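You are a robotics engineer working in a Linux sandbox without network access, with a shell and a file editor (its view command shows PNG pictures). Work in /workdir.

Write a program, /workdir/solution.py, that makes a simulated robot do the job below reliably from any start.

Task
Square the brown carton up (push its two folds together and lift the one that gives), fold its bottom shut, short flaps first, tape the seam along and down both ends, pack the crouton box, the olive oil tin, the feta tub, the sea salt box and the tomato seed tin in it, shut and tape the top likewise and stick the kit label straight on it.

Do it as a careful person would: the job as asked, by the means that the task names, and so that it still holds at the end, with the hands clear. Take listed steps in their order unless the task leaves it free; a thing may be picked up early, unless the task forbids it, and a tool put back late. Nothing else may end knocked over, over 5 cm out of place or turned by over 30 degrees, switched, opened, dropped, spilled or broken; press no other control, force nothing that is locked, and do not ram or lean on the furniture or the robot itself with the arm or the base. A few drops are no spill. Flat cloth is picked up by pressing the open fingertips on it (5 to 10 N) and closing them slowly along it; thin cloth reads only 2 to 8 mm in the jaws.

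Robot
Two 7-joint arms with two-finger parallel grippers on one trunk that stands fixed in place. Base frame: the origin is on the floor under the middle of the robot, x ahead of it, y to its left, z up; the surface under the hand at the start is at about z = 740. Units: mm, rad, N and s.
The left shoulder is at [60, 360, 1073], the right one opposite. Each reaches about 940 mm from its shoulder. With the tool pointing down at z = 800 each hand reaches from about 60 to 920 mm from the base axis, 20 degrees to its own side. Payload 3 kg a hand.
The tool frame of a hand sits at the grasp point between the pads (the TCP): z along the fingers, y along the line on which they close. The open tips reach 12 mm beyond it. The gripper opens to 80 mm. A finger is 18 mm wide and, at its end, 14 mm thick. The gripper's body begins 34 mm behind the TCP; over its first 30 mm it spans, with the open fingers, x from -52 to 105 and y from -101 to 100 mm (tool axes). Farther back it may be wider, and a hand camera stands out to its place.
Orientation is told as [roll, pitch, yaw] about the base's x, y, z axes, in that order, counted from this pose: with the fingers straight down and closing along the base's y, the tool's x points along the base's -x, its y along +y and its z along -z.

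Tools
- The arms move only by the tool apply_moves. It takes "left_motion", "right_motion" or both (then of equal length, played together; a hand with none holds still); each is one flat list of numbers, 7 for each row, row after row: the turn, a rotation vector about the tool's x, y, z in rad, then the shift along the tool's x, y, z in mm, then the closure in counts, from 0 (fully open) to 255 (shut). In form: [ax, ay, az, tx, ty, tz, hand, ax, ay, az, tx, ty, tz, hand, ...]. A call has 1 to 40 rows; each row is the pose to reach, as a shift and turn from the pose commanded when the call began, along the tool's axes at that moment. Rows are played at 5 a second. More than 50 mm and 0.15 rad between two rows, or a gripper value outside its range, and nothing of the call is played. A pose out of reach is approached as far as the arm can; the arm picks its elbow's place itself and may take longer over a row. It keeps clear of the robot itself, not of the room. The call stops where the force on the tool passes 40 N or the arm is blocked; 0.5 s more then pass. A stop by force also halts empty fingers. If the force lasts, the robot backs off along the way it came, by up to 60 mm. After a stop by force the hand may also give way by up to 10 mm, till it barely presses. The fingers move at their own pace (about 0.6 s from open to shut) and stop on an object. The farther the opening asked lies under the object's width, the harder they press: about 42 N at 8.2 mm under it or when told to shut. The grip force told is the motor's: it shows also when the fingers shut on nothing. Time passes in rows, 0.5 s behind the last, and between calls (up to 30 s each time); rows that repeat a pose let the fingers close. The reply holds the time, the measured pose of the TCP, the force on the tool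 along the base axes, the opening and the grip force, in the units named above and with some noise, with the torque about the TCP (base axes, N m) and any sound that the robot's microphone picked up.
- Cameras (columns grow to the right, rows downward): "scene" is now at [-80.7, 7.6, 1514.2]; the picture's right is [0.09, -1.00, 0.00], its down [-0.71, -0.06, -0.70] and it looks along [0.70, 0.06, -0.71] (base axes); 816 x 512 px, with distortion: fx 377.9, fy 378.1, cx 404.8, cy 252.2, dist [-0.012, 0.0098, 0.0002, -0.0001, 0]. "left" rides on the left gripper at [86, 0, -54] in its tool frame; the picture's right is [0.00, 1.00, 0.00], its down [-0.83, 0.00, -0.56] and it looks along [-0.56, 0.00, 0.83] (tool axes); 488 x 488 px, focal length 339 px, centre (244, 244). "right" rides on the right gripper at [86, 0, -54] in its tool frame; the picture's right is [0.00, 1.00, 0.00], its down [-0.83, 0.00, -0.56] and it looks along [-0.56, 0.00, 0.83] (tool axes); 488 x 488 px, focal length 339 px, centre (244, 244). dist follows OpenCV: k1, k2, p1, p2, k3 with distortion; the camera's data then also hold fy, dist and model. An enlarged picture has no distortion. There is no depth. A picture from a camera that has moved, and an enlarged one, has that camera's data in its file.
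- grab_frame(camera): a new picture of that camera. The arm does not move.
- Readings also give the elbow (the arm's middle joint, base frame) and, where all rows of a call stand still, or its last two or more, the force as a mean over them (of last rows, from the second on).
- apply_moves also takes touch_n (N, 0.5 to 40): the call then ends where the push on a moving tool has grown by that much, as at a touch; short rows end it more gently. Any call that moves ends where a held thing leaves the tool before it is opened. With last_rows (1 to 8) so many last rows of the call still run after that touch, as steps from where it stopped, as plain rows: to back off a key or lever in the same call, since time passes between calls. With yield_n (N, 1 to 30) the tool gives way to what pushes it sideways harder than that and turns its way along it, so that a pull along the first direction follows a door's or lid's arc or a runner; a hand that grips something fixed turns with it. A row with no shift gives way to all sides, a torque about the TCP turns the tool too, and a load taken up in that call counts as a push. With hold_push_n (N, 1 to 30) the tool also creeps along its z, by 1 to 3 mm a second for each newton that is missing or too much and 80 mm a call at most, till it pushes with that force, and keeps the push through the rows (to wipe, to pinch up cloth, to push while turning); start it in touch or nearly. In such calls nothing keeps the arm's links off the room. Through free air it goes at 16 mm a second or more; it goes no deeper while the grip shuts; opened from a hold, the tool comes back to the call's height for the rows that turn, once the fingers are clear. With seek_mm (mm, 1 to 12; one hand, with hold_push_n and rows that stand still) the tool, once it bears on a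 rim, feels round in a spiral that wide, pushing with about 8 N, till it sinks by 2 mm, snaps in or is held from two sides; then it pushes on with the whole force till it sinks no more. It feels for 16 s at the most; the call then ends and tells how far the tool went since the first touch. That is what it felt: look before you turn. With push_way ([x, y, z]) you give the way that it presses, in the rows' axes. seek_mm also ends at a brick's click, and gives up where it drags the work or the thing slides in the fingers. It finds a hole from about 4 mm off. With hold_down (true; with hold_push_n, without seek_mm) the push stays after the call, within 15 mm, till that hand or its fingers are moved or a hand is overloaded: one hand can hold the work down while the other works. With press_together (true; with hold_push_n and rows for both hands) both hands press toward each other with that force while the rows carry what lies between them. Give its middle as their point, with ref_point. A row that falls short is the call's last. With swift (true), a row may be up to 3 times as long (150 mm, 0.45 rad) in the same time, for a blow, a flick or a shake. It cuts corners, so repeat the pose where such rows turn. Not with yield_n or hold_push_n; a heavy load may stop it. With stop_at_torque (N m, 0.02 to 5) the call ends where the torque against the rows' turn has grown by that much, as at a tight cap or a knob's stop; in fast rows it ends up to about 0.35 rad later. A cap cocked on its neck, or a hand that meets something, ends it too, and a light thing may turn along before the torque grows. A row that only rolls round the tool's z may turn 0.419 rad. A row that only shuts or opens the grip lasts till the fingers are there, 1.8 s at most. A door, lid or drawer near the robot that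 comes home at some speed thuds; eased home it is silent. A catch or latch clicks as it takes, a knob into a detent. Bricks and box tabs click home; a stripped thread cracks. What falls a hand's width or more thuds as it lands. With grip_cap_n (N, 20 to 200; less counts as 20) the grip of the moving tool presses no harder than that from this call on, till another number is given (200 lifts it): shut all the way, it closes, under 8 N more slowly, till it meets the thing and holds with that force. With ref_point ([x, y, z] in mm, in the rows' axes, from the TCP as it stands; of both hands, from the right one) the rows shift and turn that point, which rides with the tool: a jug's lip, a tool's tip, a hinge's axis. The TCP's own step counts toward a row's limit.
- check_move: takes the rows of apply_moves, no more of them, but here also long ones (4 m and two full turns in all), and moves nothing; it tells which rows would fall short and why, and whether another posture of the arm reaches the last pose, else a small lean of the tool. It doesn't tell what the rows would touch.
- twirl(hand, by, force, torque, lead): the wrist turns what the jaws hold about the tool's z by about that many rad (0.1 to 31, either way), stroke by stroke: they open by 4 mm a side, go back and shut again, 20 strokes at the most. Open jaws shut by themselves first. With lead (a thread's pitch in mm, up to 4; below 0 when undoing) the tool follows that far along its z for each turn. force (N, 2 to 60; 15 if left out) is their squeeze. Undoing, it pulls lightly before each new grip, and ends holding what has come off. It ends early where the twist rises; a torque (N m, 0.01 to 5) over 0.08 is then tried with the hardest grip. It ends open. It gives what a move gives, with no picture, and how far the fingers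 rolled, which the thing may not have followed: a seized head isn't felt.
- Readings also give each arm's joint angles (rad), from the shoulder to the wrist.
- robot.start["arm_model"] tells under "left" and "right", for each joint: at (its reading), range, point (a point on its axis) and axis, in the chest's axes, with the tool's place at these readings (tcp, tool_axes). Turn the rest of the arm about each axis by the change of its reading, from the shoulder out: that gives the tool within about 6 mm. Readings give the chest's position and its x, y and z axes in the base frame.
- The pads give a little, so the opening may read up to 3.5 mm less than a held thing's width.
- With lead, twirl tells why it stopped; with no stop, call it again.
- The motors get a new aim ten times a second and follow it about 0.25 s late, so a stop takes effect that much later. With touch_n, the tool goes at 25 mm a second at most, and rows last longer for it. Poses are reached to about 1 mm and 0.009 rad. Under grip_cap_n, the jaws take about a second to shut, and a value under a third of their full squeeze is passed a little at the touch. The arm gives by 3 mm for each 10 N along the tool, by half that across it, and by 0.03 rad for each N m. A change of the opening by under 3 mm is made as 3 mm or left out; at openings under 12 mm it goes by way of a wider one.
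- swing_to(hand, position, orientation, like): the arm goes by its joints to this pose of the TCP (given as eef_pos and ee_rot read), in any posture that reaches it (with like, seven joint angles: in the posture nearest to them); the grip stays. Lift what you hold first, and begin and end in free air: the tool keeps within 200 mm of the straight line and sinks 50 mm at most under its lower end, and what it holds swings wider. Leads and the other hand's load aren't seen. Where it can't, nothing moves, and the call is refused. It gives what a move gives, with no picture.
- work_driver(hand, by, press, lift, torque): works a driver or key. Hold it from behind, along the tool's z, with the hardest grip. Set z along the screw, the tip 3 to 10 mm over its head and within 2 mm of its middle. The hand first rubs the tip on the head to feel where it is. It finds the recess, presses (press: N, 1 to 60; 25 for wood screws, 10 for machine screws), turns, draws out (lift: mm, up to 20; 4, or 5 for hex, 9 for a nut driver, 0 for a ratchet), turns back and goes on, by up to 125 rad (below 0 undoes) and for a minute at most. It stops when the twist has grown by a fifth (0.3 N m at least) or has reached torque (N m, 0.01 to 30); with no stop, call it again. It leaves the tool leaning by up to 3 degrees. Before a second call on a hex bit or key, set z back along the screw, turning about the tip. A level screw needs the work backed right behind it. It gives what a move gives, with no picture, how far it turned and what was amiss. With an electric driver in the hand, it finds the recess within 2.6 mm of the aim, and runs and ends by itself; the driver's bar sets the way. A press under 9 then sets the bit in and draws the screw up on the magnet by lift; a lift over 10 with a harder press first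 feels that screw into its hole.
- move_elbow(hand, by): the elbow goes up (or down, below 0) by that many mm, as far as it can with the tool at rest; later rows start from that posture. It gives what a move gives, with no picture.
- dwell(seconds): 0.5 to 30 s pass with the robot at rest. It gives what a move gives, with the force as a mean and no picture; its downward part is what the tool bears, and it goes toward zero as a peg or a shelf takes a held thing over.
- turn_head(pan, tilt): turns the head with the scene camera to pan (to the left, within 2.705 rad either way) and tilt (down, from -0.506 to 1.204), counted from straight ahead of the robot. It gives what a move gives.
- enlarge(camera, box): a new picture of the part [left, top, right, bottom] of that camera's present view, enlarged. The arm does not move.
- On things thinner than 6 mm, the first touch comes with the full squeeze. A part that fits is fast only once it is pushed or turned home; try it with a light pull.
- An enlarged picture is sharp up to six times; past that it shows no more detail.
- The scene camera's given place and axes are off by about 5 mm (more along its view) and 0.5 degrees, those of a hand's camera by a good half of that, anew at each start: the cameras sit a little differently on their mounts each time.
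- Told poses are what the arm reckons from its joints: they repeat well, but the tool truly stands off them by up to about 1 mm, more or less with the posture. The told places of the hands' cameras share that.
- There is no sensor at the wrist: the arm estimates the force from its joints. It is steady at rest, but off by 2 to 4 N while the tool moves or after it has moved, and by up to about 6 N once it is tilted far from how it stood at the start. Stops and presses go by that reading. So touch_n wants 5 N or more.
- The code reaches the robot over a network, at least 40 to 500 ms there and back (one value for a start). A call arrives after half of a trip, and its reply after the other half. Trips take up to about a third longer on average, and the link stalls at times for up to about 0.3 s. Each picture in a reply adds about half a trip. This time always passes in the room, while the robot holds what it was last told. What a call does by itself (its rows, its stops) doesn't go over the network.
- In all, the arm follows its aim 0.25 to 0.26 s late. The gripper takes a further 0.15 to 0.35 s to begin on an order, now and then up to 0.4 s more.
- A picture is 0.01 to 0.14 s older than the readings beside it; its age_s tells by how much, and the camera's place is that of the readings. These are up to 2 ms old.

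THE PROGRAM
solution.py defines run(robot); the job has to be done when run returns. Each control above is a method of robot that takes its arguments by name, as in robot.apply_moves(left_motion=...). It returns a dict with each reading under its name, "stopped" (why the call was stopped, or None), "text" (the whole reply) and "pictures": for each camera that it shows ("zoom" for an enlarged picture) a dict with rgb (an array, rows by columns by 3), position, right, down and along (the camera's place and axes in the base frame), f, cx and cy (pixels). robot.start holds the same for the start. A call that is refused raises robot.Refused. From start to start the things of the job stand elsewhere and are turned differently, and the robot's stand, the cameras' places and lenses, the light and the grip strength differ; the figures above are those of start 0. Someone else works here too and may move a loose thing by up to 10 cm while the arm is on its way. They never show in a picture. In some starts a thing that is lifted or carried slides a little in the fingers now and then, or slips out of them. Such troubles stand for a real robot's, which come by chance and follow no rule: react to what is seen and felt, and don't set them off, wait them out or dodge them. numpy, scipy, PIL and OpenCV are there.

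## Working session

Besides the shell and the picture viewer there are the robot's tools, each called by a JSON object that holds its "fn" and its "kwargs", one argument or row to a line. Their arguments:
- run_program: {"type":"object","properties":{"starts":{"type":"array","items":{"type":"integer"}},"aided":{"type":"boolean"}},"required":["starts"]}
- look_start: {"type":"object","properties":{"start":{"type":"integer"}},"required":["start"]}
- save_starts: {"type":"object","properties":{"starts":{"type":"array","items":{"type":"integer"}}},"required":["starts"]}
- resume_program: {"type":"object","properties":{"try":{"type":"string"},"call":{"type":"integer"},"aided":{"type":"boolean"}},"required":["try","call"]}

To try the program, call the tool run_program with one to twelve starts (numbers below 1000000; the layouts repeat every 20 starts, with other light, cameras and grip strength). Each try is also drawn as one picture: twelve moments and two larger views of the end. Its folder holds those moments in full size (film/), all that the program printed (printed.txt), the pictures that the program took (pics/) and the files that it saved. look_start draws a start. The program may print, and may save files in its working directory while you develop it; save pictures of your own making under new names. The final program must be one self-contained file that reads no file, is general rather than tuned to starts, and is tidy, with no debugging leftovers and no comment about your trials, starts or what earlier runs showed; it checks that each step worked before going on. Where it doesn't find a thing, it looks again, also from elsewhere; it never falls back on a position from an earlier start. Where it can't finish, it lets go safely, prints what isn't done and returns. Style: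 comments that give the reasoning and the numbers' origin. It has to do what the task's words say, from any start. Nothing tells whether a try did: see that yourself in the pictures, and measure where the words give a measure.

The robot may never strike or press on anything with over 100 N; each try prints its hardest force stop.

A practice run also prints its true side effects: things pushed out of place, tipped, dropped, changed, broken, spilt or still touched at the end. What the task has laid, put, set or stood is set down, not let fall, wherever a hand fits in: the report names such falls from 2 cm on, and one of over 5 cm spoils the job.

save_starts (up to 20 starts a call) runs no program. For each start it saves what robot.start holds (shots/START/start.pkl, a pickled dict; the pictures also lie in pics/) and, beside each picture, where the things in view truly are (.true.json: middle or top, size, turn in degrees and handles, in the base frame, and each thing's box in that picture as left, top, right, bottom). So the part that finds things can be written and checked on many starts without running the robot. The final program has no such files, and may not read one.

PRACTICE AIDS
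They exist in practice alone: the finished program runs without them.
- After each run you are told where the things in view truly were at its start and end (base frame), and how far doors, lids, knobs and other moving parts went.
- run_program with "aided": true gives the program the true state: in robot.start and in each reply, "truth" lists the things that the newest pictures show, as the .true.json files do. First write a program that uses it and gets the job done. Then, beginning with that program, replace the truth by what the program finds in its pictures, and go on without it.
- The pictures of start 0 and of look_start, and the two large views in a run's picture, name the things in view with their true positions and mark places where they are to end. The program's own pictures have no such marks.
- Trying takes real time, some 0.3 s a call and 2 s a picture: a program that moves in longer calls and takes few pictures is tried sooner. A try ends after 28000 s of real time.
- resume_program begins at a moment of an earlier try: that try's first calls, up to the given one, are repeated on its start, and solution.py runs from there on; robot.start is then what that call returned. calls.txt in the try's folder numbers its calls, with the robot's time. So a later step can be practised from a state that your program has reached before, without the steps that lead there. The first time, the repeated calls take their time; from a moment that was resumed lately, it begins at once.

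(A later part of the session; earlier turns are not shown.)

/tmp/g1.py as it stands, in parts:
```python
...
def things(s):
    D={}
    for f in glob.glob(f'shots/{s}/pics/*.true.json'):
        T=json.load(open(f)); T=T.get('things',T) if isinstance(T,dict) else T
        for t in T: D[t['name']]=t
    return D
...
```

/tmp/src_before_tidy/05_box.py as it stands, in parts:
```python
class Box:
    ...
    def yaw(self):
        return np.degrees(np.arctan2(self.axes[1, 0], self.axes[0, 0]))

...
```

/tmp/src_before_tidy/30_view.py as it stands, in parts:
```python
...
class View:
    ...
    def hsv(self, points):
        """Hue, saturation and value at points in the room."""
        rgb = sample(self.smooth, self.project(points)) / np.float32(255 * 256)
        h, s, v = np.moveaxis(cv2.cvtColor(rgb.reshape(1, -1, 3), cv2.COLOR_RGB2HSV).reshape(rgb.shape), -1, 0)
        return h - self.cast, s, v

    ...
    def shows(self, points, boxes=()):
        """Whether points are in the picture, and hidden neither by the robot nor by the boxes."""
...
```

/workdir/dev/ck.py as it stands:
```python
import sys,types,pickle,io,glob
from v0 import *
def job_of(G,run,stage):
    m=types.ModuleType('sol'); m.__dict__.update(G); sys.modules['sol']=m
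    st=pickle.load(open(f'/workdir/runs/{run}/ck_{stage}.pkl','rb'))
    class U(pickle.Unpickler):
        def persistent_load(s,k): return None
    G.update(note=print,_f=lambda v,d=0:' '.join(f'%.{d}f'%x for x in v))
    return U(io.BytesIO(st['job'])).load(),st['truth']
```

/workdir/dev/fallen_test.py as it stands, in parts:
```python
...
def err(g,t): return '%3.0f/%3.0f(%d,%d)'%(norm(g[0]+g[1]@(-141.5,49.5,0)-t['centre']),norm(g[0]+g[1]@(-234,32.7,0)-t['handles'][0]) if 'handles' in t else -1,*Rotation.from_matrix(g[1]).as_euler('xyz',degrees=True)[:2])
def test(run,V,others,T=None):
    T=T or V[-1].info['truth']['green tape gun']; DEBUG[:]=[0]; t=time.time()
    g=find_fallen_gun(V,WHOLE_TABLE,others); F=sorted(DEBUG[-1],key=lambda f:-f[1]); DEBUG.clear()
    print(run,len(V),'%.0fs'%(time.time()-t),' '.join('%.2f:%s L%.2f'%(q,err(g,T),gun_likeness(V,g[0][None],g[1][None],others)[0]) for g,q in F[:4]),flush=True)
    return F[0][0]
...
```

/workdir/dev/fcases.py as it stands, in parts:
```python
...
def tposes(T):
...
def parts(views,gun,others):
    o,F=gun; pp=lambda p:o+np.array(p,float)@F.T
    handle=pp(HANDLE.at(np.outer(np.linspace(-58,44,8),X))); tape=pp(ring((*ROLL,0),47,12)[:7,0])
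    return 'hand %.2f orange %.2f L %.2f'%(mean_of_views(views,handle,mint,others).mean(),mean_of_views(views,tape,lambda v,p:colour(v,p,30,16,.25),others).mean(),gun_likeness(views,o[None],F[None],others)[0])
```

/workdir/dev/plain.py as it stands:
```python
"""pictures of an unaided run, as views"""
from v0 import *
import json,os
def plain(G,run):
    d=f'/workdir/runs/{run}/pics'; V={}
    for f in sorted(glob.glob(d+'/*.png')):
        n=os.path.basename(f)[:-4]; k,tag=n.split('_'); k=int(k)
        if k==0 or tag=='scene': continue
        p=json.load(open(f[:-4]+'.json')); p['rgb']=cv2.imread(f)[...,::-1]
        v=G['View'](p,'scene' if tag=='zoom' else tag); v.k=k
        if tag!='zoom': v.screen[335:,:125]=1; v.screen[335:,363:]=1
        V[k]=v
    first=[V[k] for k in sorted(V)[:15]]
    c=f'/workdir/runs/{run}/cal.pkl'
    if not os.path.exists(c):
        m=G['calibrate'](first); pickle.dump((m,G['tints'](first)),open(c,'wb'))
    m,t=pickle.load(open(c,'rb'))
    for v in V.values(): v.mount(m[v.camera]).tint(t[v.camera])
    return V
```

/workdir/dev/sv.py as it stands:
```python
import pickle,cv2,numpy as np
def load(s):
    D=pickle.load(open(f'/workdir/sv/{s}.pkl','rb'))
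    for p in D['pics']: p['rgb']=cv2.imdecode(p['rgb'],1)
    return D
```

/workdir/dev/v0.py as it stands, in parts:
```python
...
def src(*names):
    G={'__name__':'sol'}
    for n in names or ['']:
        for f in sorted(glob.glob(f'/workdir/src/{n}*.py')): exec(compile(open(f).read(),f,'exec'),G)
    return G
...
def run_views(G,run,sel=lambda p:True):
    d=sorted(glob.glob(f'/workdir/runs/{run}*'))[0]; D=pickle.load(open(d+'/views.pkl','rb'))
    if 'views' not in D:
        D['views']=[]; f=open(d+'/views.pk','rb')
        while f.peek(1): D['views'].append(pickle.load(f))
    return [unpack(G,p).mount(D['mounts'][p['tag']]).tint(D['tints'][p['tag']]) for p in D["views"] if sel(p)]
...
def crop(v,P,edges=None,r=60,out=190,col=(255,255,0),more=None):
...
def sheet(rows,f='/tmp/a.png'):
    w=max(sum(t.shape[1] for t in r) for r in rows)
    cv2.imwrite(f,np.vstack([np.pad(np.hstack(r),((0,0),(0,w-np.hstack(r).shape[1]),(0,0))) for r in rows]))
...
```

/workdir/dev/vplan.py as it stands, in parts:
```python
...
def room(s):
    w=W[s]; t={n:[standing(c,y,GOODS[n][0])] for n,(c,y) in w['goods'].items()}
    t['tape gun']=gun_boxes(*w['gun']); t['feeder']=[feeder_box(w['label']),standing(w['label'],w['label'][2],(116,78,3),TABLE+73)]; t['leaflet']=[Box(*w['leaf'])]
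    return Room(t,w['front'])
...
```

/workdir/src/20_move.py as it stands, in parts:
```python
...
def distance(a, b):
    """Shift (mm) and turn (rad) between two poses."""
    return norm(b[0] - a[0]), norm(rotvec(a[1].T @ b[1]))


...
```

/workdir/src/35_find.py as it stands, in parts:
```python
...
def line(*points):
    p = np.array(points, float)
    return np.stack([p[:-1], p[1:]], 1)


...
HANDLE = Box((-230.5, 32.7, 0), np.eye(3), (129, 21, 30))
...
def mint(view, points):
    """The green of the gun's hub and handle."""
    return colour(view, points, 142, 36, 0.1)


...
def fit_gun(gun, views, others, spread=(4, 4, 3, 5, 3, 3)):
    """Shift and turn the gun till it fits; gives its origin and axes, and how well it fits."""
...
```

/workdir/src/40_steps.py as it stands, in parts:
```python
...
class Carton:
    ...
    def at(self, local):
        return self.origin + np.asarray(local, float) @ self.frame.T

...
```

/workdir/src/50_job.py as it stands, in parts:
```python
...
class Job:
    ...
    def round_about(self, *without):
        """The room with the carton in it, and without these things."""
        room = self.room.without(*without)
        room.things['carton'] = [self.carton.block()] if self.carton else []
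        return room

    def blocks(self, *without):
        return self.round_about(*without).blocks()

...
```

View /workdir/runs/110_start6/film.png

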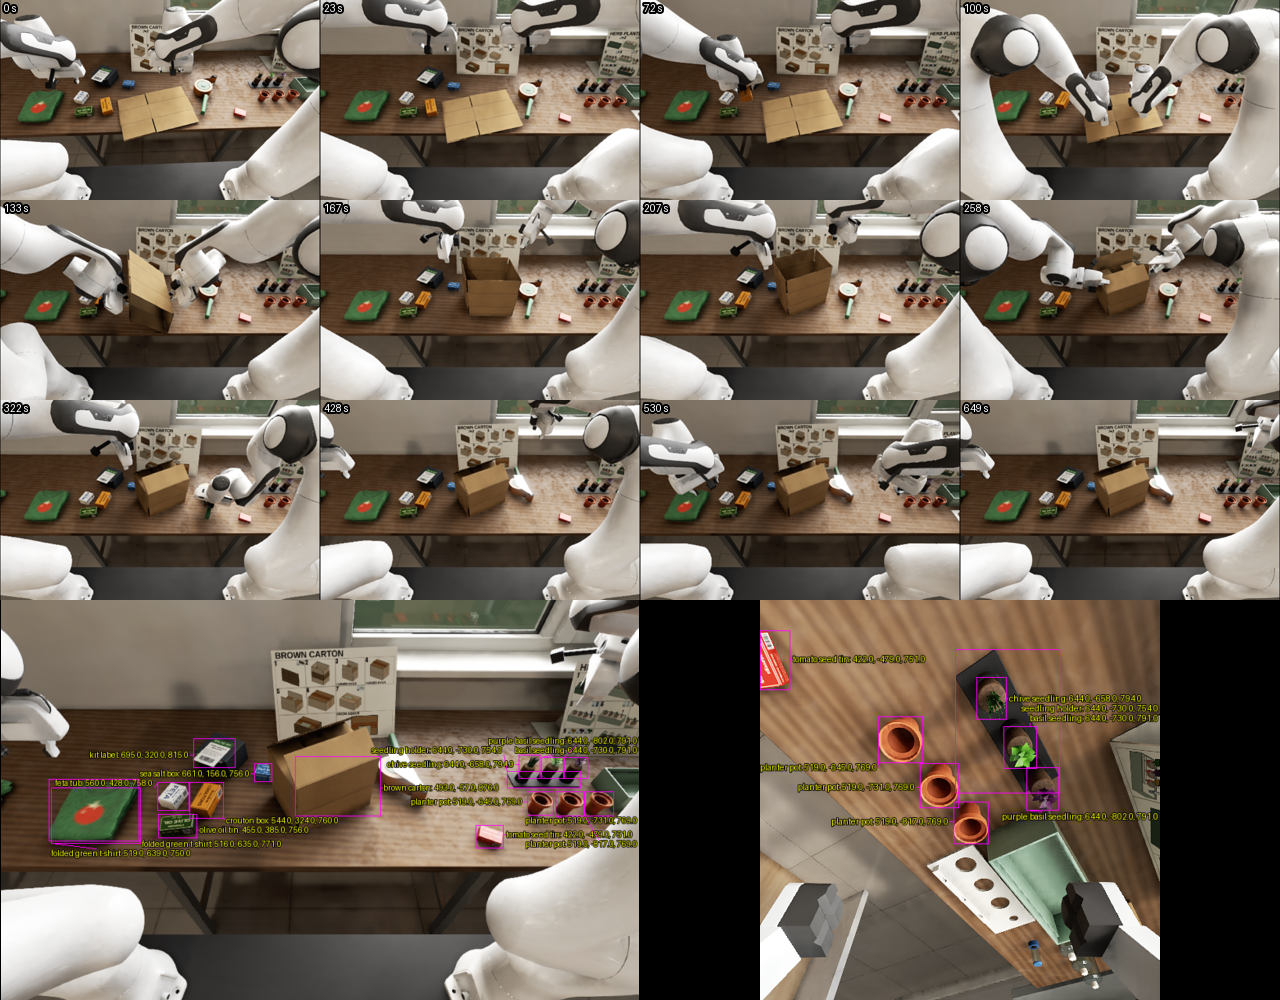

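```bash
cd /workdir; cat dev/v0.py; cat dev/fcases.py; grep -n "def gun_boxes" -B22 -A190 src/35_find.py; cat src/32_fit.py
```

```text
import sys,time,pickle,glob,numpy as np,cv2
sys.path.insert(0,'/workdir/dev')
from sv import load
def src(*names):
    G={'__name__':'sol'}
    for n in names or ['']:
        for f in sorted(glob.glob(f'/workdir/src/{n}*.py')): exec(compile(open(f).read(),f,'exec'),G)
    return G
TR=pickle.load(open('/workdir/sv/truths.pkl','rb'))
def unpack(G,p):
    p=dict(p); p['rgb']=cv2.imdecode(p['rgb'],1)[...,::-1]; v=G['View'](p,p['tag']); v.screen=cv2.imdecode(p["screen"],0); v.info=p; return v
def views(G,s,cal=True):
    P=load(s)['pics'][1:]; E=pickle.load(open('/workdir/sv/cal.pkl','rb'))[s]
    V=[G['View'](p,p['tag'] if p['tag'] in ('left','right') else 'scene') for p in P]
    for v in V:
        v.mount(E[v.camera])
        if v.camera!='scene': v.screen[335:,:125]=1; v.screen[335:,363:]=1
    t=G['tints'](V); G['TINT']=t
    return [v.tint(t[v.camera]) for v in V]
def flat_truth(T):
    t=T['brown carton']; a=np.radians(t['yaw']); return np.array(t['centre'][:2])+85*np.array([np.cos(a),np.sin(a)]),t['yaw']+90
def run_views(G,run,sel=lambda p:True):
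    d=sorted(glob.glob(f'/workdir/runs/{run}*'))[0]; D=pickle.load(open(d+'/views.pkl','rb'))
    if 'views' not in D:
        D['views']=[]; f=open(d+'/views.pk','rb')
        while f.peek(1): D['views'].append(pickle.load(f))
    return [unpack(G,p).mount(D['mounts'][p['tag']]).tint(D['tints'][p['tag']]) for p in D["views"] if sel(p)]
def carton_of(G,v):
    k=v.info['carton']; return G['Carton'](k['xy'],k['yaw'],k['bottom_up'],k['skew'],k['flaps'],k.get('taped',False))
def show(G,v,c=None,h=300,E=None,P=()):
    im=masked(v)
    if E is None: E,P=(c or carton_of(G,v)).outline()
    for e in E:
        p=np.linspace(e[0],e[1],12); p=p[v.shows(p,P)]
        for u in v.project(p): cv2.circle(im,(int(u[0]*8-4),int(u[1]*8-4)),10,(255,255,0),-1,cv2.LINE_AA,3)
    return fitw(im,h)
def crop(v,P,edges=None,r=60,out=190,col=(255,255,0),more=None):
    uv=v.project(P); k=r*v.f/np.linalg.norm(P-v.eye); z=out/(2*k)
    M=np.array([[z,0,out/2-z*(uv[0]-.5)-.5],[0,z,out/2-z*(uv[1]-.5)-.5]]); im=cv2.warpAffine(masked(v),M,(out,out),flags=cv2.INTER_CUBIC)
    for E,c in ((edges,col),(more,(255,0,255))):
        if E is not None:
            for e in E:
                p=e[0]+(e[1]-e[0])*np.linspace(0,1,max(2,int(np.linalg.norm(e[1]-e[0])*out/r/16)))[:,None]
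                for u in (v.project(p)-uv)*z+out/2-.5: cv2.circle(im,(int(round(u[0]*8)),int(round(u[1]*8))),6,c,-1,cv2.LINE_AA,3)
    return im
def masked(v):
    im=v.rgb[...,::-1].copy(); m=v.screen.astype(np.uint8); im[cv2.dilate(m,np.ones((3,3)))>m]=(0,0,255); return im
def sheet(rows,f='/tmp/a.png'):
    w=max(sum(t.shape[1] for t in r) for r in rows)
    cv2.imwrite(f,np.vstack([np.pad(np.hstack(r),((0,0),(0,w-np.hstack(r).shape[1]),(0,0))) for r in rows]))
def fitw(im,h): return cv2.resize(im,(im.shape[1]*h//im.shape[0],h),interpolation=cv2.INTER_AREA)
from fallen_test import *
import re
def tposes(T):
    "candidate true poses from the centre, the handle and the tilt"
    c,h=np.array(T['centre'],float),np.array(T['handles'][0],float); a=np.array([-92.5,-16.8,0]); out=[]
    R0=Rotation.align_vectors([h-c],[a])[0].as_matrix()
    for r in np.arange(0,360,1.):
        F=R0@rotmat(unit(a)*np.radians(r)); o=c-F@(-141.5,49.5,0)
        yaw=np.degrees(np.arctan2(F[1,0],F[0,0])); tilt=np.degrees(np.arccos(F[2,2]))
        out.append((abs(tilt-T['tilt'])+abs(wrap(yaw-T['yaw']))+0.3*max(0,TABLE-(o+GUN_EDGES@F.T)[...,2].min()),r,(o,F)))
    return min(out)[2]
def parts(views,gun,others):
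    o,F=gun; pp=lambda p:o+np.array(p,float)@F.T
    handle=pp(HANDLE.at(np.outer(np.linspace(-58,44,8),X))); tape=pp(ring((*ROLL,0),47,12)[:7,0])
    return 'hand %.2f orange %.2f L %.2f'%(mean_of_views(views,handle,mint,others).mean(),mean_of_views(views,tape,lambda v,p:colour(v,p,30,16,.25),others).mean(),gun_likeness(views,o[None],F[None],others)[0])
145-    return best_fit(lambda x: (FLAT_EDGES @ rz(x[2]).T + [x[0], x[1], 0], []), places, (7, 7, 2.5), views, others,
146-                    0.5, pitch=12)[0]
147-
148-
149-# The tape gun lies on its side plate. Its axes: the origin in the middle of the roller, x from the
150-# handle to the roller, y toward the roll and the blade, z up from the plate.
151-GUN_LEVEL = TABLE + 29
152-ROLL = np.array([-105, 60.0])
153-HANDLE = Box((-230.5, 32.7, 0), np.eye(3), (129, 21, 30))
154-PLATE = np.array([(x, y, -29) for x, y in ((-180, 71), (-73, 71), (5, 2), (-1, -7), (-42, 4), (-180, 17), (-180, 71))])
155-GUN_TOP = np.concatenate([ring((*ROLL, 24.5), 37, 16), ring((*ROLL, 24.5), 54.3, 20), ring((0, 0, 26), 12.4, 8),
156-                          HANDLE.edges(False)])
157-GUN_BODY = np.concatenate([ring((*ROLL, z), radius, 18) for z in (-24.5, 24.5) for radius in (37, 54.3)]
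158-                          + [ring((*ROLL, 29), 14, 8), ring((0, 0, 26), 12.4, 8), line(*PLATE)])
159-GUN_EDGES = np.concatenate([GUN_BODY, HANDLE.edges()])
160-GUN_BOXES = [Box((*ROLL, 0), rz(a), (101, 42, 50)) for a in (0, 45, 90, 135)] + [
161-    Box((*ROLL, 0), np.eye(3), (28, 28, 58)), HANDLE,
162-    Box((-35, 15, 0), rz(-20), (100, 36, 54)), Box((-126, 44, -27), np.eye(3), (108, 54, 4)),
163-    Box((-107, 25, -27), rz(-5.6), (142, 30, 4)), Box((-61, 38, -27), rz(-42), (60, 34, 4))]
164-GUN_BALLS = np.array([[0, 0, 0, 35], [*ROLL, 0, 62], [-50, 25, 0, 45], [-220, 33, 0, 25], [-275, 33, 0, 25]])
165-
166-
167:def gun_boxes(origin, frame):
168-    return [Box(origin + frame @ b.centre, frame @ b.axes, 2 * b.half) for b in GUN_BOXES]
169-
170-
171-def on_table(xy, frame):
172-    """The gun's origin and axes with its handle over xy and its body on the table."""
173-    return np.r_[xy - (frame @ HANDLE.centre)[:2], TABLE - (GUN_BODY @ frame[2]).min()], frame
174-
175-
176-def mint(view, points):
177-    """The green of the gun's hub and handle."""
178-    return colour(view, points, 142, 36, 0.1)
179-
180-
181-def lies_flat(gun):
182-    return gun[1][2, 2] > cos(8)
183-
184-
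185-def gun_middle(gun):
186-    return gun[0] + gun[1] @ (-140, 45, 0)
187-
188-
189-def gun_likeness(views, origins, frames, others=()):
190-    """0 to 1: the handle is green and the tape orange; one side shows the green hub, the other the grey plate."""
191-    def placed_points(points):
192-        return origins[:, None] + np.array(points, float) @ np.swapaxes(frames, 1, 2)
193-
194-    handle = placed_points(HANDLE.at(np.outer(np.linspace(-58, 44, 8), X)))
195-    hub, tape = placed_points(ring((*ROLL, 25), 26, 8)[:, 0]), placed_points(ring((*ROLL, 0), 47, 12)[:7, 0])
196-    plate = placed_points([(x, y, -29) for x in (-170, -130, -85) for y in (25, 62)] + [(-55, 30, -29), (-25, 13, -29)])
197-    total, count = np.zeros((2, len(origins)))
198-    for v in views:
199-        facing = (unit(v.eye - hub.mean(1)) * frames[:, :, 2]).sum(1)[:, None]
200-        for points, weight, looks in ((hub, facing, mint(v, hub)), (plate, -facing, whiteness(v, plate, 0.1))):
201-            weight = np.maximum(weight - 0.4, 0) * v.shows(points, others)  # seen aslant, the plate mirrors the wood
202-            total, count = total + (weight * looks).sum(1), count + weight.sum(1)
203-    orange = mean_of_views(views, tape, lambda v, p: colour(v, p, 30, 16, 0.25), others).mean(1)
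204-    return (mean_of_views(views, handle, mint, others).mean(1) * (0.3 + 0.7 * (total + 1.4) / (count + 2))
205-            * np.minimum(1, 0.4 + 2 * orange))
206-
207-
208-def gun_turned(gun, roll, pitch=0, yaw=0):
209-    """The gun turned about its own axes through the handle's front end."""
210-    frame = gun[1] @ rx(roll) @ ry(pitch) @ rz(yaw)
211-    return gun[0] + (gun[1] - frame) @ HANDLE.at(64 * X), frame
212-
213-
214-def fit_gun(gun, views, others, spread=(4, 4, 3, 5, 3, 3)):
215-    """Shift and turn the gun till it fits; gives its origin and axes, and how well it fits."""
216-    def moved(x):
217-        origin, frame = gun_turned(gun, *x[3:])
218-        return origin + x[:3], frame
219-
220-    def model(x):
221-        origin, frame = moved(x)
222-        return origin + GUN_EDGES @ frame.T, gun_boxes(origin, frame)
223-
224-    x, quality = fit(model, np.zeros(6), spread, views, others)
225-    origin, frame = moved(x)
226-    return (origin, frame), quality * min(1, gun_likeness(views, origin[None], frame[None], others)[0] / 0.7)
227-
228-
229-def gun_guesses(views, area, others, step=8.0):
230-    """Ways for the gun to lie, the likeliest first: a green bar leads to a lump on the table that is no wood."""
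231-    def mean(volume, middles, points):
232-        cells = np.rint((middles[:, None] + points - grid[0, 0, 0]) / step).astype(int)
233-        return volume.flat[np.ravel_multi_index(cells.T[[2, 0, 1]], volume.shape, 'clip')].mean(0)
234-
235-    def no_wood(view, points):
236-        return np.maximum(colour(view, points, 30, 16, 0.55), whiteness(view, points, 0.1))
237-
238-    grid = np.array([plane_grid(*area, step, TABLE + z) for z in np.arange(-40, 230, step)])
239-    green = mean_of_views(views, grid, mint, others)
240-    lump = np.minimum(1, green + mean_of_views(views, grid, no_wood, others))
241-    middles = grid[(green > 0.45) & (grid[..., 2] < TABLE + 190)]
242-    middles = middles[::1 + len(middles) // 4000]
243-    bar = np.outer(np.linspace(-54, 42, 5), X)
244-    beside = np.concatenate([bar[::2] + by for by in (34 * Y, -34 * Y, 38 * Z, -38 * Z)])
245-    body = np.r_[ring((*ROLL, 0), 38, 7)[:, 0], [(-50, 25, 0), (-25, 12, 0)]] - HANDLE.centre
246-    guesses = []
247-    for yaw, pitch in itertools.product(range(0, 360, 8), range(-40, 71, 10)):
248-        way = rz(yaw) @ ry(pitch)
249-        worth = mean(green, middles, bar @ way.T) - mean(green, middles, beside @ way.T)
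250-        bars, worth = middles[worth > 0.3], worth[worth > 0.3]
251-        for roll in range(0, 360, 30) if len(bars) else ():
252-            frame = way @ rx(roll)
253-            afloat = bars[:, 2] - TABLE + ((GUN_BODY - HANDLE.centre) @ frame[2]).min()
254-            score = worth * mean(lump, bars, body @ frame.T) / (1 + (afloat / 25) ** 2)
255-            guesses += [(score[i], bars[i], frame) for i in np.argsort(-score)[:3]]
256-    if not guesses:
257-        return
258-    score, middles, frames = map(np.array, zip(*guesses))
259-    origins = middles - frames @ HANDLE.centre
260-    score *= gun_likeness(views, origins, frames, others) / (1 + ((middles[:, 2] - GUN_LEVEL) / 300) ** 2)
261-    for part in (middles, gun_middle((origins, frames))):  # what few pictures show is little to go by
262-        score *= np.minimum(sum(v.shows(part) for v in views) + 0.5, 3) / 3 * (part[:, 0] < area[1])
263-    while score.max() > 0.03:
264-        i = score.argmax()
265-        yield (origins[i], frames[i]), score[i]
266-        score[(norm(origins - origins[i]) < 70) & ((frames * frames[i]).sum((1, 2)) > 1 + 2 * cos(40))] = 0
267-
268-
269-def find_fallen_gun(views, area, others=()):
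270-    """The origin and axes of a gun that may lie on its edge or its back, or lean on something; or None."""
271-    def refit(fits, count, spread):
272-        return [fit_gun(gun, views, others, spread) for gun, _ in sorted(fits, key=lambda f: -f[1])[:count]]
273-
274-    fits = refit(itertools.islice(gun_guesses(views, area, others), 20), 20, (7, 7, 6, 9, 4, 4))
275-    # The handle alone fits however the gun is rolled about it.
276-    fits += [fit_gun(gun_turned(gun, roll), views, others, (5, 5, 5, 9, 3, 3))
277-             for gun, _ in refit(fits, 1, (4, 4, 3, 5, 3, 3)) for roll in range(0, 360, 24)]
278-    for count, scale in ((8, 1.7), (4, 1.7), (2, 1.2), (2, 0.7)):
279-        fits = refit(fits, count, scale * np.array((4, 4, 3, 4, 3, 3)))
280-    if DEBUG: DEBUG.append(fits)  # DEV
281-    gun, quality = max(fits, key=lambda f: f[1], default=(None, 0))
282-    return gun if quality > 0.42 and sum(v.shows(gun_middle(gun)) for v in views) > 1 else None
283-
284-
285-def find_gun(views, area, others=()):
286-    """The origin and axes of the gun as it lies on its plate, or None."""
287-    grid = plane_grid(*area, 4.0, GUN_LEVEL + 20)
288-    image = mean_of_views(views, grid, mint, others)
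289-    layers = [(image, lambda c: norm(c) - 37), (image, lambda c: oblong(c, HANDLE.centre[:2] - ROLL, (129, 22)))]
290-
291-    def origin(x):
292-        return np.array([x[0], x[1], GUN_LEVEL]) - rz(x[2]) @ [*ROLL, 0]
293-
294-    def model(x):
295-        o, frame = origin(x), rz(x[2])
296-        return o + GUN_TOP @ frame.T, [Box(o + frame @ HANDLE.centre, frame, 2 * HANDLE.half)]
297-
298-    x = best_fit(model, match(layers, grid, 200, np.arange(-180, 180, 5), 2), (4, 4, 3), views, others, 0.45)[0]
299-    return None if x is None else (origin(x), rz(x[2]))
300-
301-
302-# The label lies on its feeder, x from its free end to its green band; the feeder's middle is 26 mm
303-# along x from the label's.
304-LABEL_LEVEL = TABLE + 75
305-LABEL_EDGES = np.concatenate([line((35, 38.5, 0), (-57.5, 38.5, 0), (-57.5, -38.5, 0), (35, -38.5, 0), (35, 38.5, 0)),
306-                              line((35, 38.5, 0), (57.5, 38.5, 0), (57.5, -38.5, 0), (35, -38.5, 0))])
307-
308-
309-def find_label(views, area, others=()):
310-    """Middle and yaw of the label on its feeder, or None."""
311-    grid = plane_grid(*area, 4.0, LABEL_LEVEL)
312-    layers = [(mean_of_views(views, grid, whiteness, others), lambda c: oblong(c, (-11, 0), (92, 76))),
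313-              (mean_of_views(views, grid, lambda v, p: colour(v, p, 112, 40, 0.15), others),
314-               lambda c: oblong(c, (46, 0), (22, 76)))]
315-    return best_fit(lambda x: (LABEL_EDGES @ rz(x[2]).T + [x[0], x[1], LABEL_LEVEL], []),
316-                    match(layers, grid, 70, np.arange(-180, 180, 8)), (4, 4, 5), views, others, 0.5)[0]
317-
318-
319-def label_boxes(label):
320-    """The label, with the room under its free end, and its feeder."""
321-    return [standing(label, label[2], (116, 78, 76)),
322-            standing(label[:2] + (rz(label[2]) @ [26, 0, 0])[:2], label[2], (118, 120, 75))]
323-
324-
325-def find_front(views, others):
326-    """x of the table's front edge. The scene camera also sees the lower edge of the 30 mm top."""
327-    def model(x):
328-        top = Box((x[0] + 300, 0, TABLE - 15), rz(x[1]), (600, 1000, 30))
329-        return np.concatenate([line(top.at((-300, -450, z)), top.at((-300, 450, z))) for z in (-15, 15)]), [top]
330-
331-    return max((fit(model, (x, 0), (12, 0.5), views, others, 25, (1, 0.2)) for x in range(220, 500, 40)),
332-               key=lambda f: f[1])[0][0]
333-
334-
335-def leaflet_box(x):
336-    """The leaflet is an A3 sheet that leans back by 27 degrees; x tells its foot's middle and its yaw."""
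337-    frame = rz(x[2]) @ ry(27)
338-    return Box(np.r_[x[:2], TABLE + 2] + frame @ (60, 0, 148.5), frame, (120, 420, 297))
339-
340-
341-def find_leaflet(views, front):
342-    """The block of the leaflet and its stand, or None."""
343-    def model(x):
344-        return line(*leaflet_box(x).at(np.array([(-1, 1, 1), (-1, 1, -1), (-1, -1, -1), (-1, -1, 1), (-1, 1, 1)])
345-                                       * (60, 210, 148.5))), []
346-
347-    # From the robot's head the sheet covers the table behind its foot. The wall, as white, is 700 mm back.
348-    grid = plane_grid(front + 250, front + 620, -600, 600, 8.0, TABLE)
349-    image = mean_of_views([v for v in views if v.camera == 'scene'], grid, lambda v, p: whiteness(v, p, 0.2))
350-    places = match([(image, lambda c: oblong(c, (30, 0), (60, 440)))], grid, 230, np.arange(-21, 22, 3), 6)
351-    x = best_fit(model, places, (8, 12, 2), views, (), 0.4, pitch=15)[0]
352-    return None if x is None else leaflet_box(x)
353-
354-
355-def find_clutter(views, known, front):
356-    """Points over the things on the table that are no part of the job: no picture shows wood there."""
357-    grid = plane_grid(front + 20, 900, -850, 850, 5.0, TABLE)


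def colour(view, points, hue, width, pale=0.2):
    """0 to 1: how well the picture has this hue at the points. Glare only takes saturation away."""
    h, s, _ = view.hsv(points)
    return np.clip(2 - 2 * np.abs(wrap(h - hue)) / width, 0, 1) * np.clip(s / pale - 0.5, 0, 1)


def whiteness(view, points, dark=0.45):
    _, s, v = view.hsv(points)
    return np.clip(2.5 - s / 0.1, 0, 1) * np.clip((v - dark) / 0.2, 0, 1)


def mean_of_views(views, points, measure, boxes=()):
    """Mean of measure(view, points) over the pictures that show each point; 0 where none does."""
    total, count = np.zeros((2,) + points.shape[:-1], np.float32)
    for v in views:
        seen = v.shows(points, boxes)
        if seen.any():
            total[seen] += measure(v, points[seen])
            count += seen
    return total / np.maximum(count, 1)


def fit(model, guess, spread, views, others=(), pitch=7.0, rounds=(1, 0.3, 0.1)):
    """Lay a model's edges on the edges in the pictures.

    model(numbers) gives edges (pairs of ends) and the blocks that can hide them. The numbers are
    sought within about twice the spread. Returns them and the share of the seen edges that lie on
    an edge of a picture.
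    """
    x, spread = np.array(guess, float), np.array(spread, float)
    rng = np.random.default_rng(0)
    ends = model(x)[0]
    counts = np.maximum(1, norm(ends[:, 1] - ends[:, 0]) // pitch).astype(int)
    which = np.repeat(np.arange(len(ends)), counts)
    part = np.concatenate([(np.arange(n) + 0.5) / n for n in counts])[:, None]
    half, quality = 40, 0.0  # a profile across an edge has 2 * half + 1 samples

    def points(numbers):
        e, blocks = model(numbers)
        return e[which, 0] * (1 - part) + e[which, 1] * part, unit(e[which, 1] - e[which, 0]), blocks

    for scale in rounds:
        p, along, blocks = points(x)
        moved = [points(x + 0.01 * d)[0] for d in np.diag(spread * scale)]
        slopes, peaks, steps = [], [], []
        for v in views:
            seen = v.shows(p, list(blocks) + list(others))
            uv = v.project(p[seen])
            tangent = v.project(p[seen] + along[seen]) - uv
            # An edge seen end on tells nothing.
            long = norm(tangent) > 0.3 * v.f / norm(p[seen] - v.eye)
            if long.sum() < 4:
                continue
            seen[seen], uv, tangent = long, uv[long], unit(tangent[long])
            across = tangent[:, ::-1] * [1, -1]
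            slope = np.stack([((v.project(m[seen]) - uv) * across).sum(1) for m in moved], 1) / 0.01
            step = max(0.25, 2.5 * np.percentile(norm(slope), 90) / half)
            line = uv[:, None] + across[:, None] * (np.arange(-half, half + 1) * step)[:, None]
            shift = across[:, None] * max(0.8, step * 0.6)
            jump = sum(v.light(line + shift + t * tangent[:, None]) - v.light(line - shift + t * tangent[:, None])
                       for t in (-2, 0, 2)) / 3
            strength = norm(jump)
            crest = strength >= ndimage.maximum_filter1d(strength, 3, axis=1)
            peaks.append(crest * strength ** 2 / (strength ** 2 + 0.12 ** 2))
            slopes.append(slope / step)
            steps.append(np.full(len(slope), step))
        if not slopes:
            return x, 0.0
        slopes, peaks, steps = np.concatenate(slopes), np.concatenate(peaks), np.concatenate(steps)
        rows, reach = np.arange(len(slopes)), np.arange(-12, 13)
        width = 4.0 if scale == rounds[-1] else 2.5
        pull = np.exp(ndimage.grey_dilation(np.log(peaks + 1e-4), structure=-0.5 * (reach[None] / width) ** 2))
        pull[:, [0, -1]] = pull.mean()

        def score(d):
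            at = np.clip(d @ slopes.T + half, 0, 2 * half - 1e-6)
            i = at.astype(int)
            return (pull[rows, i] * (i + 1 - at) + pull[rows, i + 1] * (at - i)).mean(1)

        # Draw trials, then draw again round the best of them, ever closer.
        trials = np.r_[np.zeros((1, len(x))), rng.normal(0, 1, (500 if scale == 1 else 150, len(x)))]
        for size in (0.4, 0.25, 0.15, 0.08, 0.04, 0.02):
            best = trials[np.argsort(-score(trials))[:6]]
            trials = np.r_[best, np.repeat(best, 20, 0) + rng.normal(0, size, (120, len(x)))]
        scores = score(trials)
        x, quality = x + trials[scores.argmax()] * spread * scale, scores.max()
    return x, quality
```

```bash
cd /workdir; cat dev/fallen_test.py | head -20; cat > /tmp/t.py <<'EOF'
from v0 import *
from ck import job_of
G=src(); globals().update(G)
V=run_views(G,'110_start6',lambda p:p.get('call',0)>187)
print([(v.info.get('call'),v.camera) for v in V])
print(V[0].info.keys())
for v in V[:14]: print(v.info['call'],v.camera,v.info['truth'].get('green tape gun'))
P=np.array([689,-256,767.])
T=[crop(v,P,None,200,300) for v in V[:12]]
sheet([T[:4],T[4:8],T[8:12]])
EOF
./py /tmp/t.py | cut -c1-1500
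```

```text
from plain import *
from ck import job_of
MAIN=__name__=='__main__'; G=src(); globals().update(G)
def err(g,t): return '%3.0f/%3.0f(%d,%d)'%(norm(g[0]+g[1]@(-141.5,49.5,0)-t['centre']),norm(g[0]+g[1]@(-234,32.7,0)-t['handles'][0]) if 'handles' in t else -1,*Rotation.from_matrix(g[1]).as_euler('xyz',degrees=True)[:2])
def test(run,V,others,T=None):
    T=T or V[-1].info['truth']['green tape gun']; DEBUG[:]=[0]; t=time.time()
    g=find_fallen_gun(V,WHOLE_TABLE,others); F=sorted(DEBUG[-1],key=lambda f:-f[1]); DEBUG.clear()
    print(run,len(V),'%.0fs'%(time.time()-t),' '.join('%.2f:%s L%.2f'%(q,err(g,T),gun_likeness(V,g[0][None],g[1][None],others)[0]) for g,q in F[:4]),flush=True)
    return F[0][0]
if MAIN:
    V=plain(G,'104_start111'); T=dict(centre=(481,-418,773))
    for ks in ([219,220,221,222,223],[234,235,236,237,238,244,245],[234,235,236,237,238,244,245,250,251,259,260]): g=test('111',[V[k] for k in ks],(),T)
    g,q=fit_gun(g,[V[227],V[228]],()); print('  refit %.2f'%q,err(g,T))
    V=plain(G,'104_start112'); T=dict(centre=(880,-316,785))
    for ks in (range(228,233),range(245,250)): g=test('112',[V[k] for k in ks],(),T); print(g[0]+g[1]@(-141.5,49.5,0))
    g,q=fit_gun(g,[V[237],V[238]],()); print('  refit %.2f'%q,err(g,T))
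    for run,c,d,st in (('090_start53',349,999,'tape_bottom'),('090_start53',184,189,'tape_bottom'),('089_start53',181,999,'tape_bottom'),('084_start53',193,999,'tape_bottom'),('077_start15',189,999,'tape_bottom')):
        V=run_views(G,run,lambda p:c<p["call"]<=d); job,_=job_of(G,run,st); o=job.blocks('tape gun')
        for n in sorted({5,9,len(V)}):
            if n<=len(V): g=test(run,V[:n],o)
[(203, 'scene'), (204, 'scene'), (205, 'scene'), (206, 'left'), (207, 'right'), (210, 'scene'), (214, 'right'), (218, 'right'), (222, 'right'), (226, 'right'), (232, 'scene'), (233, 'scene'), (234, 'scene'), (235, 'left'), (236, 'right'), (239, 'scene'), (243, 'right'), (247, 'right'), (251, 'right'), (255, 'right'), (262, 'scene'), (263, 'scene'), (264, 'scene'), (265, 'left'), (266, 'right'), (269, 'scene'), (274, 'scene'), (275, 'scene'), (276, 'scene'), (277, 'left'), (278, 'right'), (281, 'scene'), (285, 'right'), (289, 'right'), (293, 'right'), (297, 'right'), (304, 'scene'), (305, 'scene'), (306, 'scene'), (307, 'left'), (308, 'right'), (312, 'scene'), (319, 'scene'), (320, 'scene'), (321, 'scene'), (322, 'left'), (323, 'right'), (327, 'scene'), (331, 'right'), (335, 'right'), (339, 'right'), (343, 'right'), (349, 'scene'), (350, 'scene'), (351, 'scene'), (352, 'left'), (353, 'right'), (356, 'scene'), (361, 'right'), (365, 'right'), (369, 'right'), (373, 'right')]
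dict_keys(['rgb', 'f', 'cx', 'cy', 'position', 'right', 'down', 'along', 'tag', 'screen', 'call', 'stage', 'truth', 'new', 'poses', 'carton'])
203 scene {'name': 'green tape gun', 'centre': [689.0, -256.0, 767.0], 'size': [307.0, 125.0, 58.0], 'yaw': -178.0, 'tilt': 176, 'foot_top_z': [727.0, 808.0], 'handles': [[783.0, -269.0, 761.0]]}
204 scene {'name': 'green tape gun', 'centre': [689.0, -256.0, 767.0], 'size': [307.0, 125.0, 58.0], 'yaw': -178.0, 'tilt': 176, 'foot_top_z': [727.0, 808.0], 'handles': [[783.0, -269.0, 761.0]]}
205 scene {'name': 'green tape gun', 'centre': [689.0, -256.0, 767.0], 'size': [307.0, 125.0, 58.0], 'yaw': -178.0, 'tilt': 176, 'foot_top_z': [727.0, 808.0], 'handles': [[783.0, -269.0, 761.0]]}
206 left {'name': 'green tape gun', 'centre': [689.0, -256.0, 767.0], 'size': [307.0, 125.0, 58.0], 'yaw': -178.0, 'tilt': 176, 'foot_top_z': [727.0, 808.0], 'handles': [[783.0, -269.0, 761.0]]}
207 right {'name': 'green tape gun', 'centre': [689.0, -256.0, 767.0], 'size': [307.0, 125.0, 58.0], 'yaw': -178.0, 'tilt': 176, 'foot_top_z': [727.0, 808.0], 'handles': [[783.0, -269.0, 761.0]]}
210 scene {'name': 'green tape gun', 'centre': [689.0, -256.0, 767.0], 'size': [307.0, 125.0, 58.0], 'yaw': -178.0, 'tilt': 176, 'foot_top_z': [727.0, 808.0], 'handles': [[783.0, -269.0, 761.0]]}
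214 right {'name': 'green tape gun', 'centre': [689.0, -256.0, 767.0], 'size': [307.0, 125.0, 58.0], 'yaw': -178.0, 'tilt': 176, 'foot_top_z': [727.0, 808.0], 'handles': [[783.0, -269.0, 761.0]]}
218 right {'name': 'green tape gun', 'centre': [689.0, -256.0, 767.0], 'size': [307.0, 125.0, 58.0], 'yaw': -178.0, 'tilt': 176, 'foot_top_z': [727.0, 808.0], 'handles': [[783.0, -269.0, 761.0]]}
222 right {'name': 'green tape gun', 'centre': [689.0, -256.0, 767.0], 'size': [307.0, 125.0, 58.0], 'yaw': -178.0, 'tilt': 176, 'foot_top_z': [727.0, 808.0], 'handles': [[783.0, -269.0, 761.0]]}
226 right {'name': 'green tape gun', 'centre': [689.0, -256.0, 767.0], 'size': [307.0, 125.0, 58.0], 'yaw': -178.0, 'tilt': 176, 'foot_top_z': [727.0, 808.0], 'handles': [[783.0, -269.0, 761.0]]}
232 scene {'name': 'green tape gun', 'centre': [689.0, -256.0, 767.0], 'size': [307.0, 125.0, 58.0], 'yaw': -178.0, 'tilt': 176, 'foot_top_z': [727.0, 808.0], 'handles': [[783.0, -269.0, 761.0]]}
233 scene {'name': 'green tape gun', 'centre': [689.0, -256.0, 767.0], 'size': [307.0, 125.0, 58.0], 'yaw': -178.0, 'tilt': 176, 'foot_top_z': [727.0, 808.0], 'handles': [[783.0, -269.0, 761.0]]}
234 scene {'name': 'green tape gun', 'centre': [689.0, -256.0, 767.0], 'size': [307.0, 125.0, 58.0], 'yaw': -178.0, 'tilt': 176, 'foot_top_z': [727.0, 808.0], 'handles': [[783.0, -269.0, 761.0]]}
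235 left {'name': 'green tape gun', 'centre': [689.0, -256.0, 767.0], 'size': [307.0, 125.0, 58.0], 'yaw': -178.0, 'tilt': 176, 'foot_top_z': [727.0, 808.0], 'handles': [[783.0, -269.0, 761.0]]}
```

View /tmp/a.png

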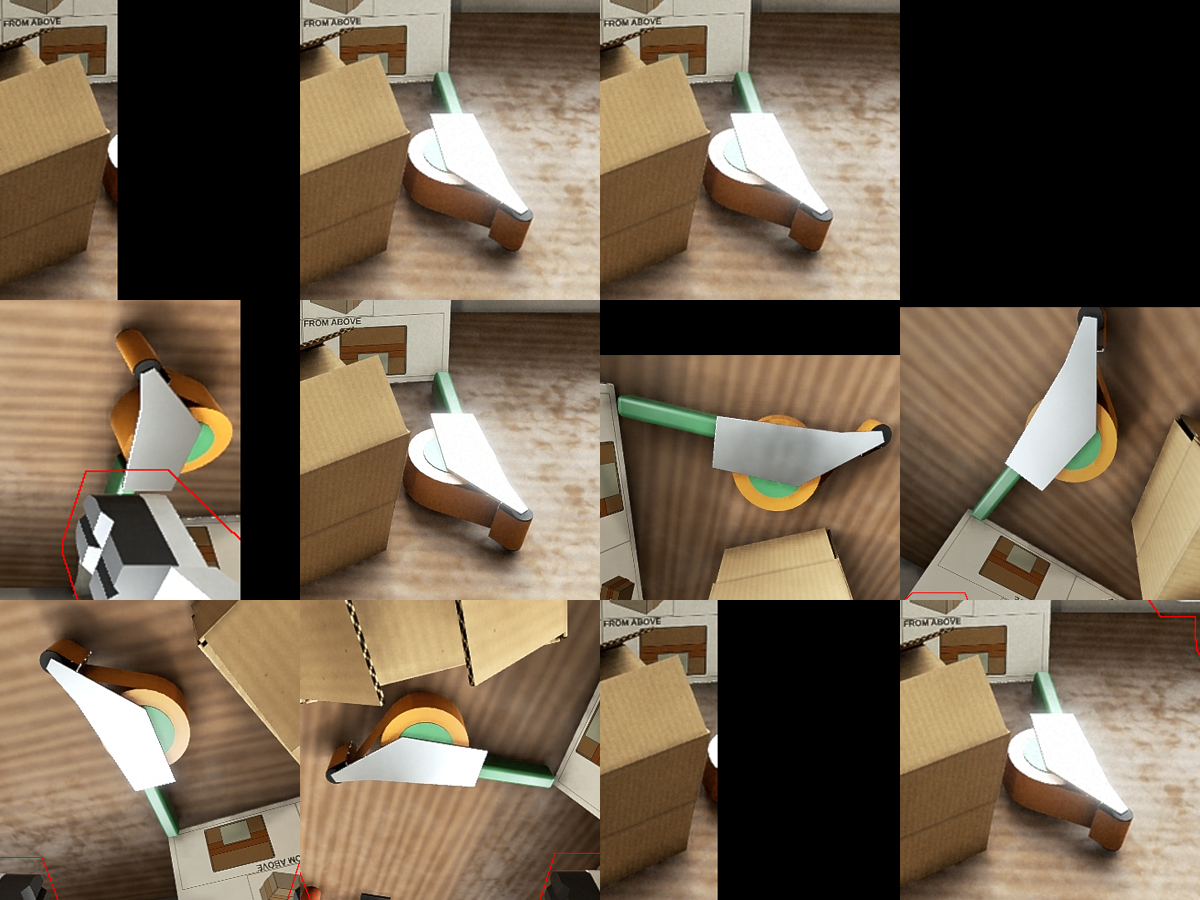

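```bash
cd /workdir; cat > /tmp/t.py <<'EOF'
from fcases import *
job,_=job_of(G,'110_start6','tape_bottom'); o=job.blocks('tape gun')
for a,b in ((209,227),(238,256),(280,298),(326,344)):
    V=run_views(G,'110_start6',lambda p:a<p['call']<b); T=V[0].info['truth']['green tape gun']
    g=tposes(T); print('true',parts(V,g,o)); g2,q=fit_gun(g,V,o); print('  refit %.2f'%q,err(g2,T),parts(V,g2,o))
    test('x',V,o)
EOF
./py /tmp/t.py | cut -c1-1500
```

```text
true hand 0.33 orange 0.69 L 0.32
  refit 0.29   1/  1(179,-3) hand 0.32 orange 0.69 L 0.32
x 5 15s 0.29:  1/  1(179,-3) L0.32 0.29:  1/  1(179,-3) L0.32
true hand 0.38 orange 0.65 L 0.37
  refit 0.33   1/  2(178,-3) hand 0.38 orange 0.64 L 0.37
x 5 16s 0.33:  1/  2(178,-3) L0.37 0.33:  1/  2(178,-3) L0.37
true hand 0.28 orange 0.56 L 0.27
  refit 0.24   1/  1(179,-3) hand 0.28 orange 0.52 L 0.27
x 5 16s 0.24:  1/  1(179,-3) L0.27 0.24:  2/  1(179,-3) L0.27
true hand 0.38 orange 0.65 L 0.37
  refit 0.34   1/  2(178,-3) hand 0.38 orange 0.64 L 0.37
x 5 17s 0.34:  1/  2(178,-3) L0.37 0.33:  1/  2(178,-3) L0.37
```

```bash
cd /workdir; cat > /tmp/t.py <<'EOF'
from fcases import *
np.set_printoptions(precision=2,suppress=True,linewidth=150)
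job,_=job_of(G,'110_start6','tape_bottom'); o=job.blocks('tape gun')
V=run_views(G,'110_start6',lambda p:209<p['call']<227); T=V[0].info['truth']['green tape gun']
g=tposes(T); h=g[0]+HANDLE.at(np.outer(np.linspace(-58,44,8),X))@g[1].T
print(h)
for v in V:
    print(v.camera,v.shows(h,o)*1,v.shows(h)*1,mint(v,h)); print('   ',*v.hsv(h))
for n,b in job.round_about('tape gun').things.items():
    for x in b: print(n,x.centre,x.half,x.distance(h).min())
EOF
./py /tmp/t.py | cut -c1-1500; grep -n "def shows" -A14 src/30_view.py
```

```text
[[ 836.27 -266.54  757.4 ]
 [ 821.74 -267.16  758.38]
 [ 807.22 -267.78  759.36]
 [ 792.69 -268.4   760.34]
 [ 778.17 -269.01  761.32]
 [ 763.64 -269.63  762.3 ]
 [ 749.12 -270.25  763.28]
 [ 734.59 -270.87  764.26]]
scene [0 0 0 0 1 1 1 1] [1 1 1 1 1 1 1 1] [1. 1. 1. 1. 1. 0. 0. 0.]
    [126.94 129.13 132.08 132.81 135.51 159.54 298.13 193.88] [0.34 0.35 0.33 0.28 0.23 0.03 0.   0.01] [0.48 0.49 0.54 0.57 0.64 0.97 1.   1.  ]
right [0 0 0 0 1 1 1 1] [1 1 1 1 1 1 1 1] [1. 1. 1. 1. 1. 1. 1. 1.]
    [130.94 130.47 131.46 131.43 131.47 131.37 131.31 132.05] [0.38 0.38 0.38 0.39 0.39 0.4  0.42 0.28] [0.52 0.57 0.61 0.61 0.65 0.66 0.68 0.57]
right [0 0 0 0 1 1 1 1] [1 1 1 1 1 1 1 1] [1. 1. 1. 1. 1. 1. 1. 0.]
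    [134.08 134.41 136.02 135.35 134.46 133.81 134.2  197.8 ] [0.28 0.23 0.21 0.2  0.22 0.24 0.23 0.05] [0.58 0.64 0.67 0.69 0.69 0.69 0.66 0.96]
right [0 0 0 0 1 1 1 1] [1 1 1 1 1 1 1 1] [1.   1.   1.   1.   1.   1.   0.09 0.  ]
    [130.49 132.35 132.56 132.12 131.67 131.95 139.6  299.78] [0.31 0.3  0.28 0.27 0.27 0.27 0.06 0.  ] [0.53 0.55 0.58 0.6  0.65 0.68 0.88 1.  ]
right [0 0 0 0 1 1 1 1] [1 1 1 1 1 1 1 1] [0.81 0.86 1.   1.   1.   1.   1.   0.  ]
    [120.66 121.54 124.15 124.57 124.85 124.36 125.71  55.52] [0.51 0.5  0.5  0.5  0.49 0.48 0.47 0.  ] [0.28 0.3  0.33 0.34 0.36 0.38 0.37 1.  ]
kit label [694.25 319.97 778.  ] [58. 39. 38.] 530.7125933674175
kit label [717.82 308.99 777.5 ] [59.  60.  37.5] 499.6411904384926
olive oil tin [453.71 384.5  756.  ] [45. 25. 16.] 663.1676760954327
feta tub [561.64 429.2  758.  ] [35. 26. 18.] 680.512102895296
sea salt box [661.41 156.35 756.  ] [35. 23. 16.] 392.7872799042319
tomato seed tin [ 421.81 -479.15  751.  ] [30. 21. 11.] 339.27680944334895
leaflet [909.3  -67.   847.08] [ 60.  210.  148.5] -6.83893548351557
crouton box [544.53 325.   760.  ] [50. 27. 20.] 578.0031994626455
carton [569.29 -16.17 865.25] [ 90.5  125.83 125.25] 176.54708631925348
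53:    def shows(self, points, boxes=()):
54-        """Whether points are in the picture, and hidden neither by the robot nor by the boxes."""
55-        uv = self.project(points)
56-        seen = self.inside(uv, 3) & (sample(self.screen, uv) < 0.5)
57-        for box in boxes:
58-            seen &= ~box.hides(points, self.eye)
59-        return seen
60-
61-
62-def sample(image, uv):
63-    """Bilinear values of an image at points of any shape; the border is repeated."""
64-    flat = (np.asarray(uv) - PIXEL).reshape(-1, 2).astype(np.float32)
65-    count = len(flat)
66-    flat = np.concatenate([flat, np.zeros((-count % 1024, 2), np.float32)]).reshape(-1, 1024, 2)
67-    out = cv2.remap(image, flat, None, cv2.INTER_LINEAR, borderMode=cv2.BORDER_REPLICATE)
```

```bash
cd /workdir; cat > /tmp/t.py <<'EOF'
from fcases import *
job,_=job_of(G,'110_start6','tape_bottom'); b=job.room.things['leaflet'][0]
print(b.yaw(),job.room.front)
E=line(*b.at(np.array([(-1, 1, 1), (-1, 1, -1), (-1, -1, -1), (-1, -1, 1), (-1, 1, 1)])*(60,210,148.5)))
V=run_views(G,'110_start6',lambda p:p['call']<25)
W=run_views(G,'110_start6',lambda p:209<p['call']<227)
P=np.array([820,-150,800.])
A=[crop(v,P,E,260,300) for v in V if v.shows(P)][:8]; B=[crop(v,P,E,260,300) for v in W][:4]
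sheet([A[:4],A[4:8] or A[:1],B])
EOF
./py /tmp/t.py | cut -c1-1500
```

```text
-3.0629122300008613 334.5261590675016
```

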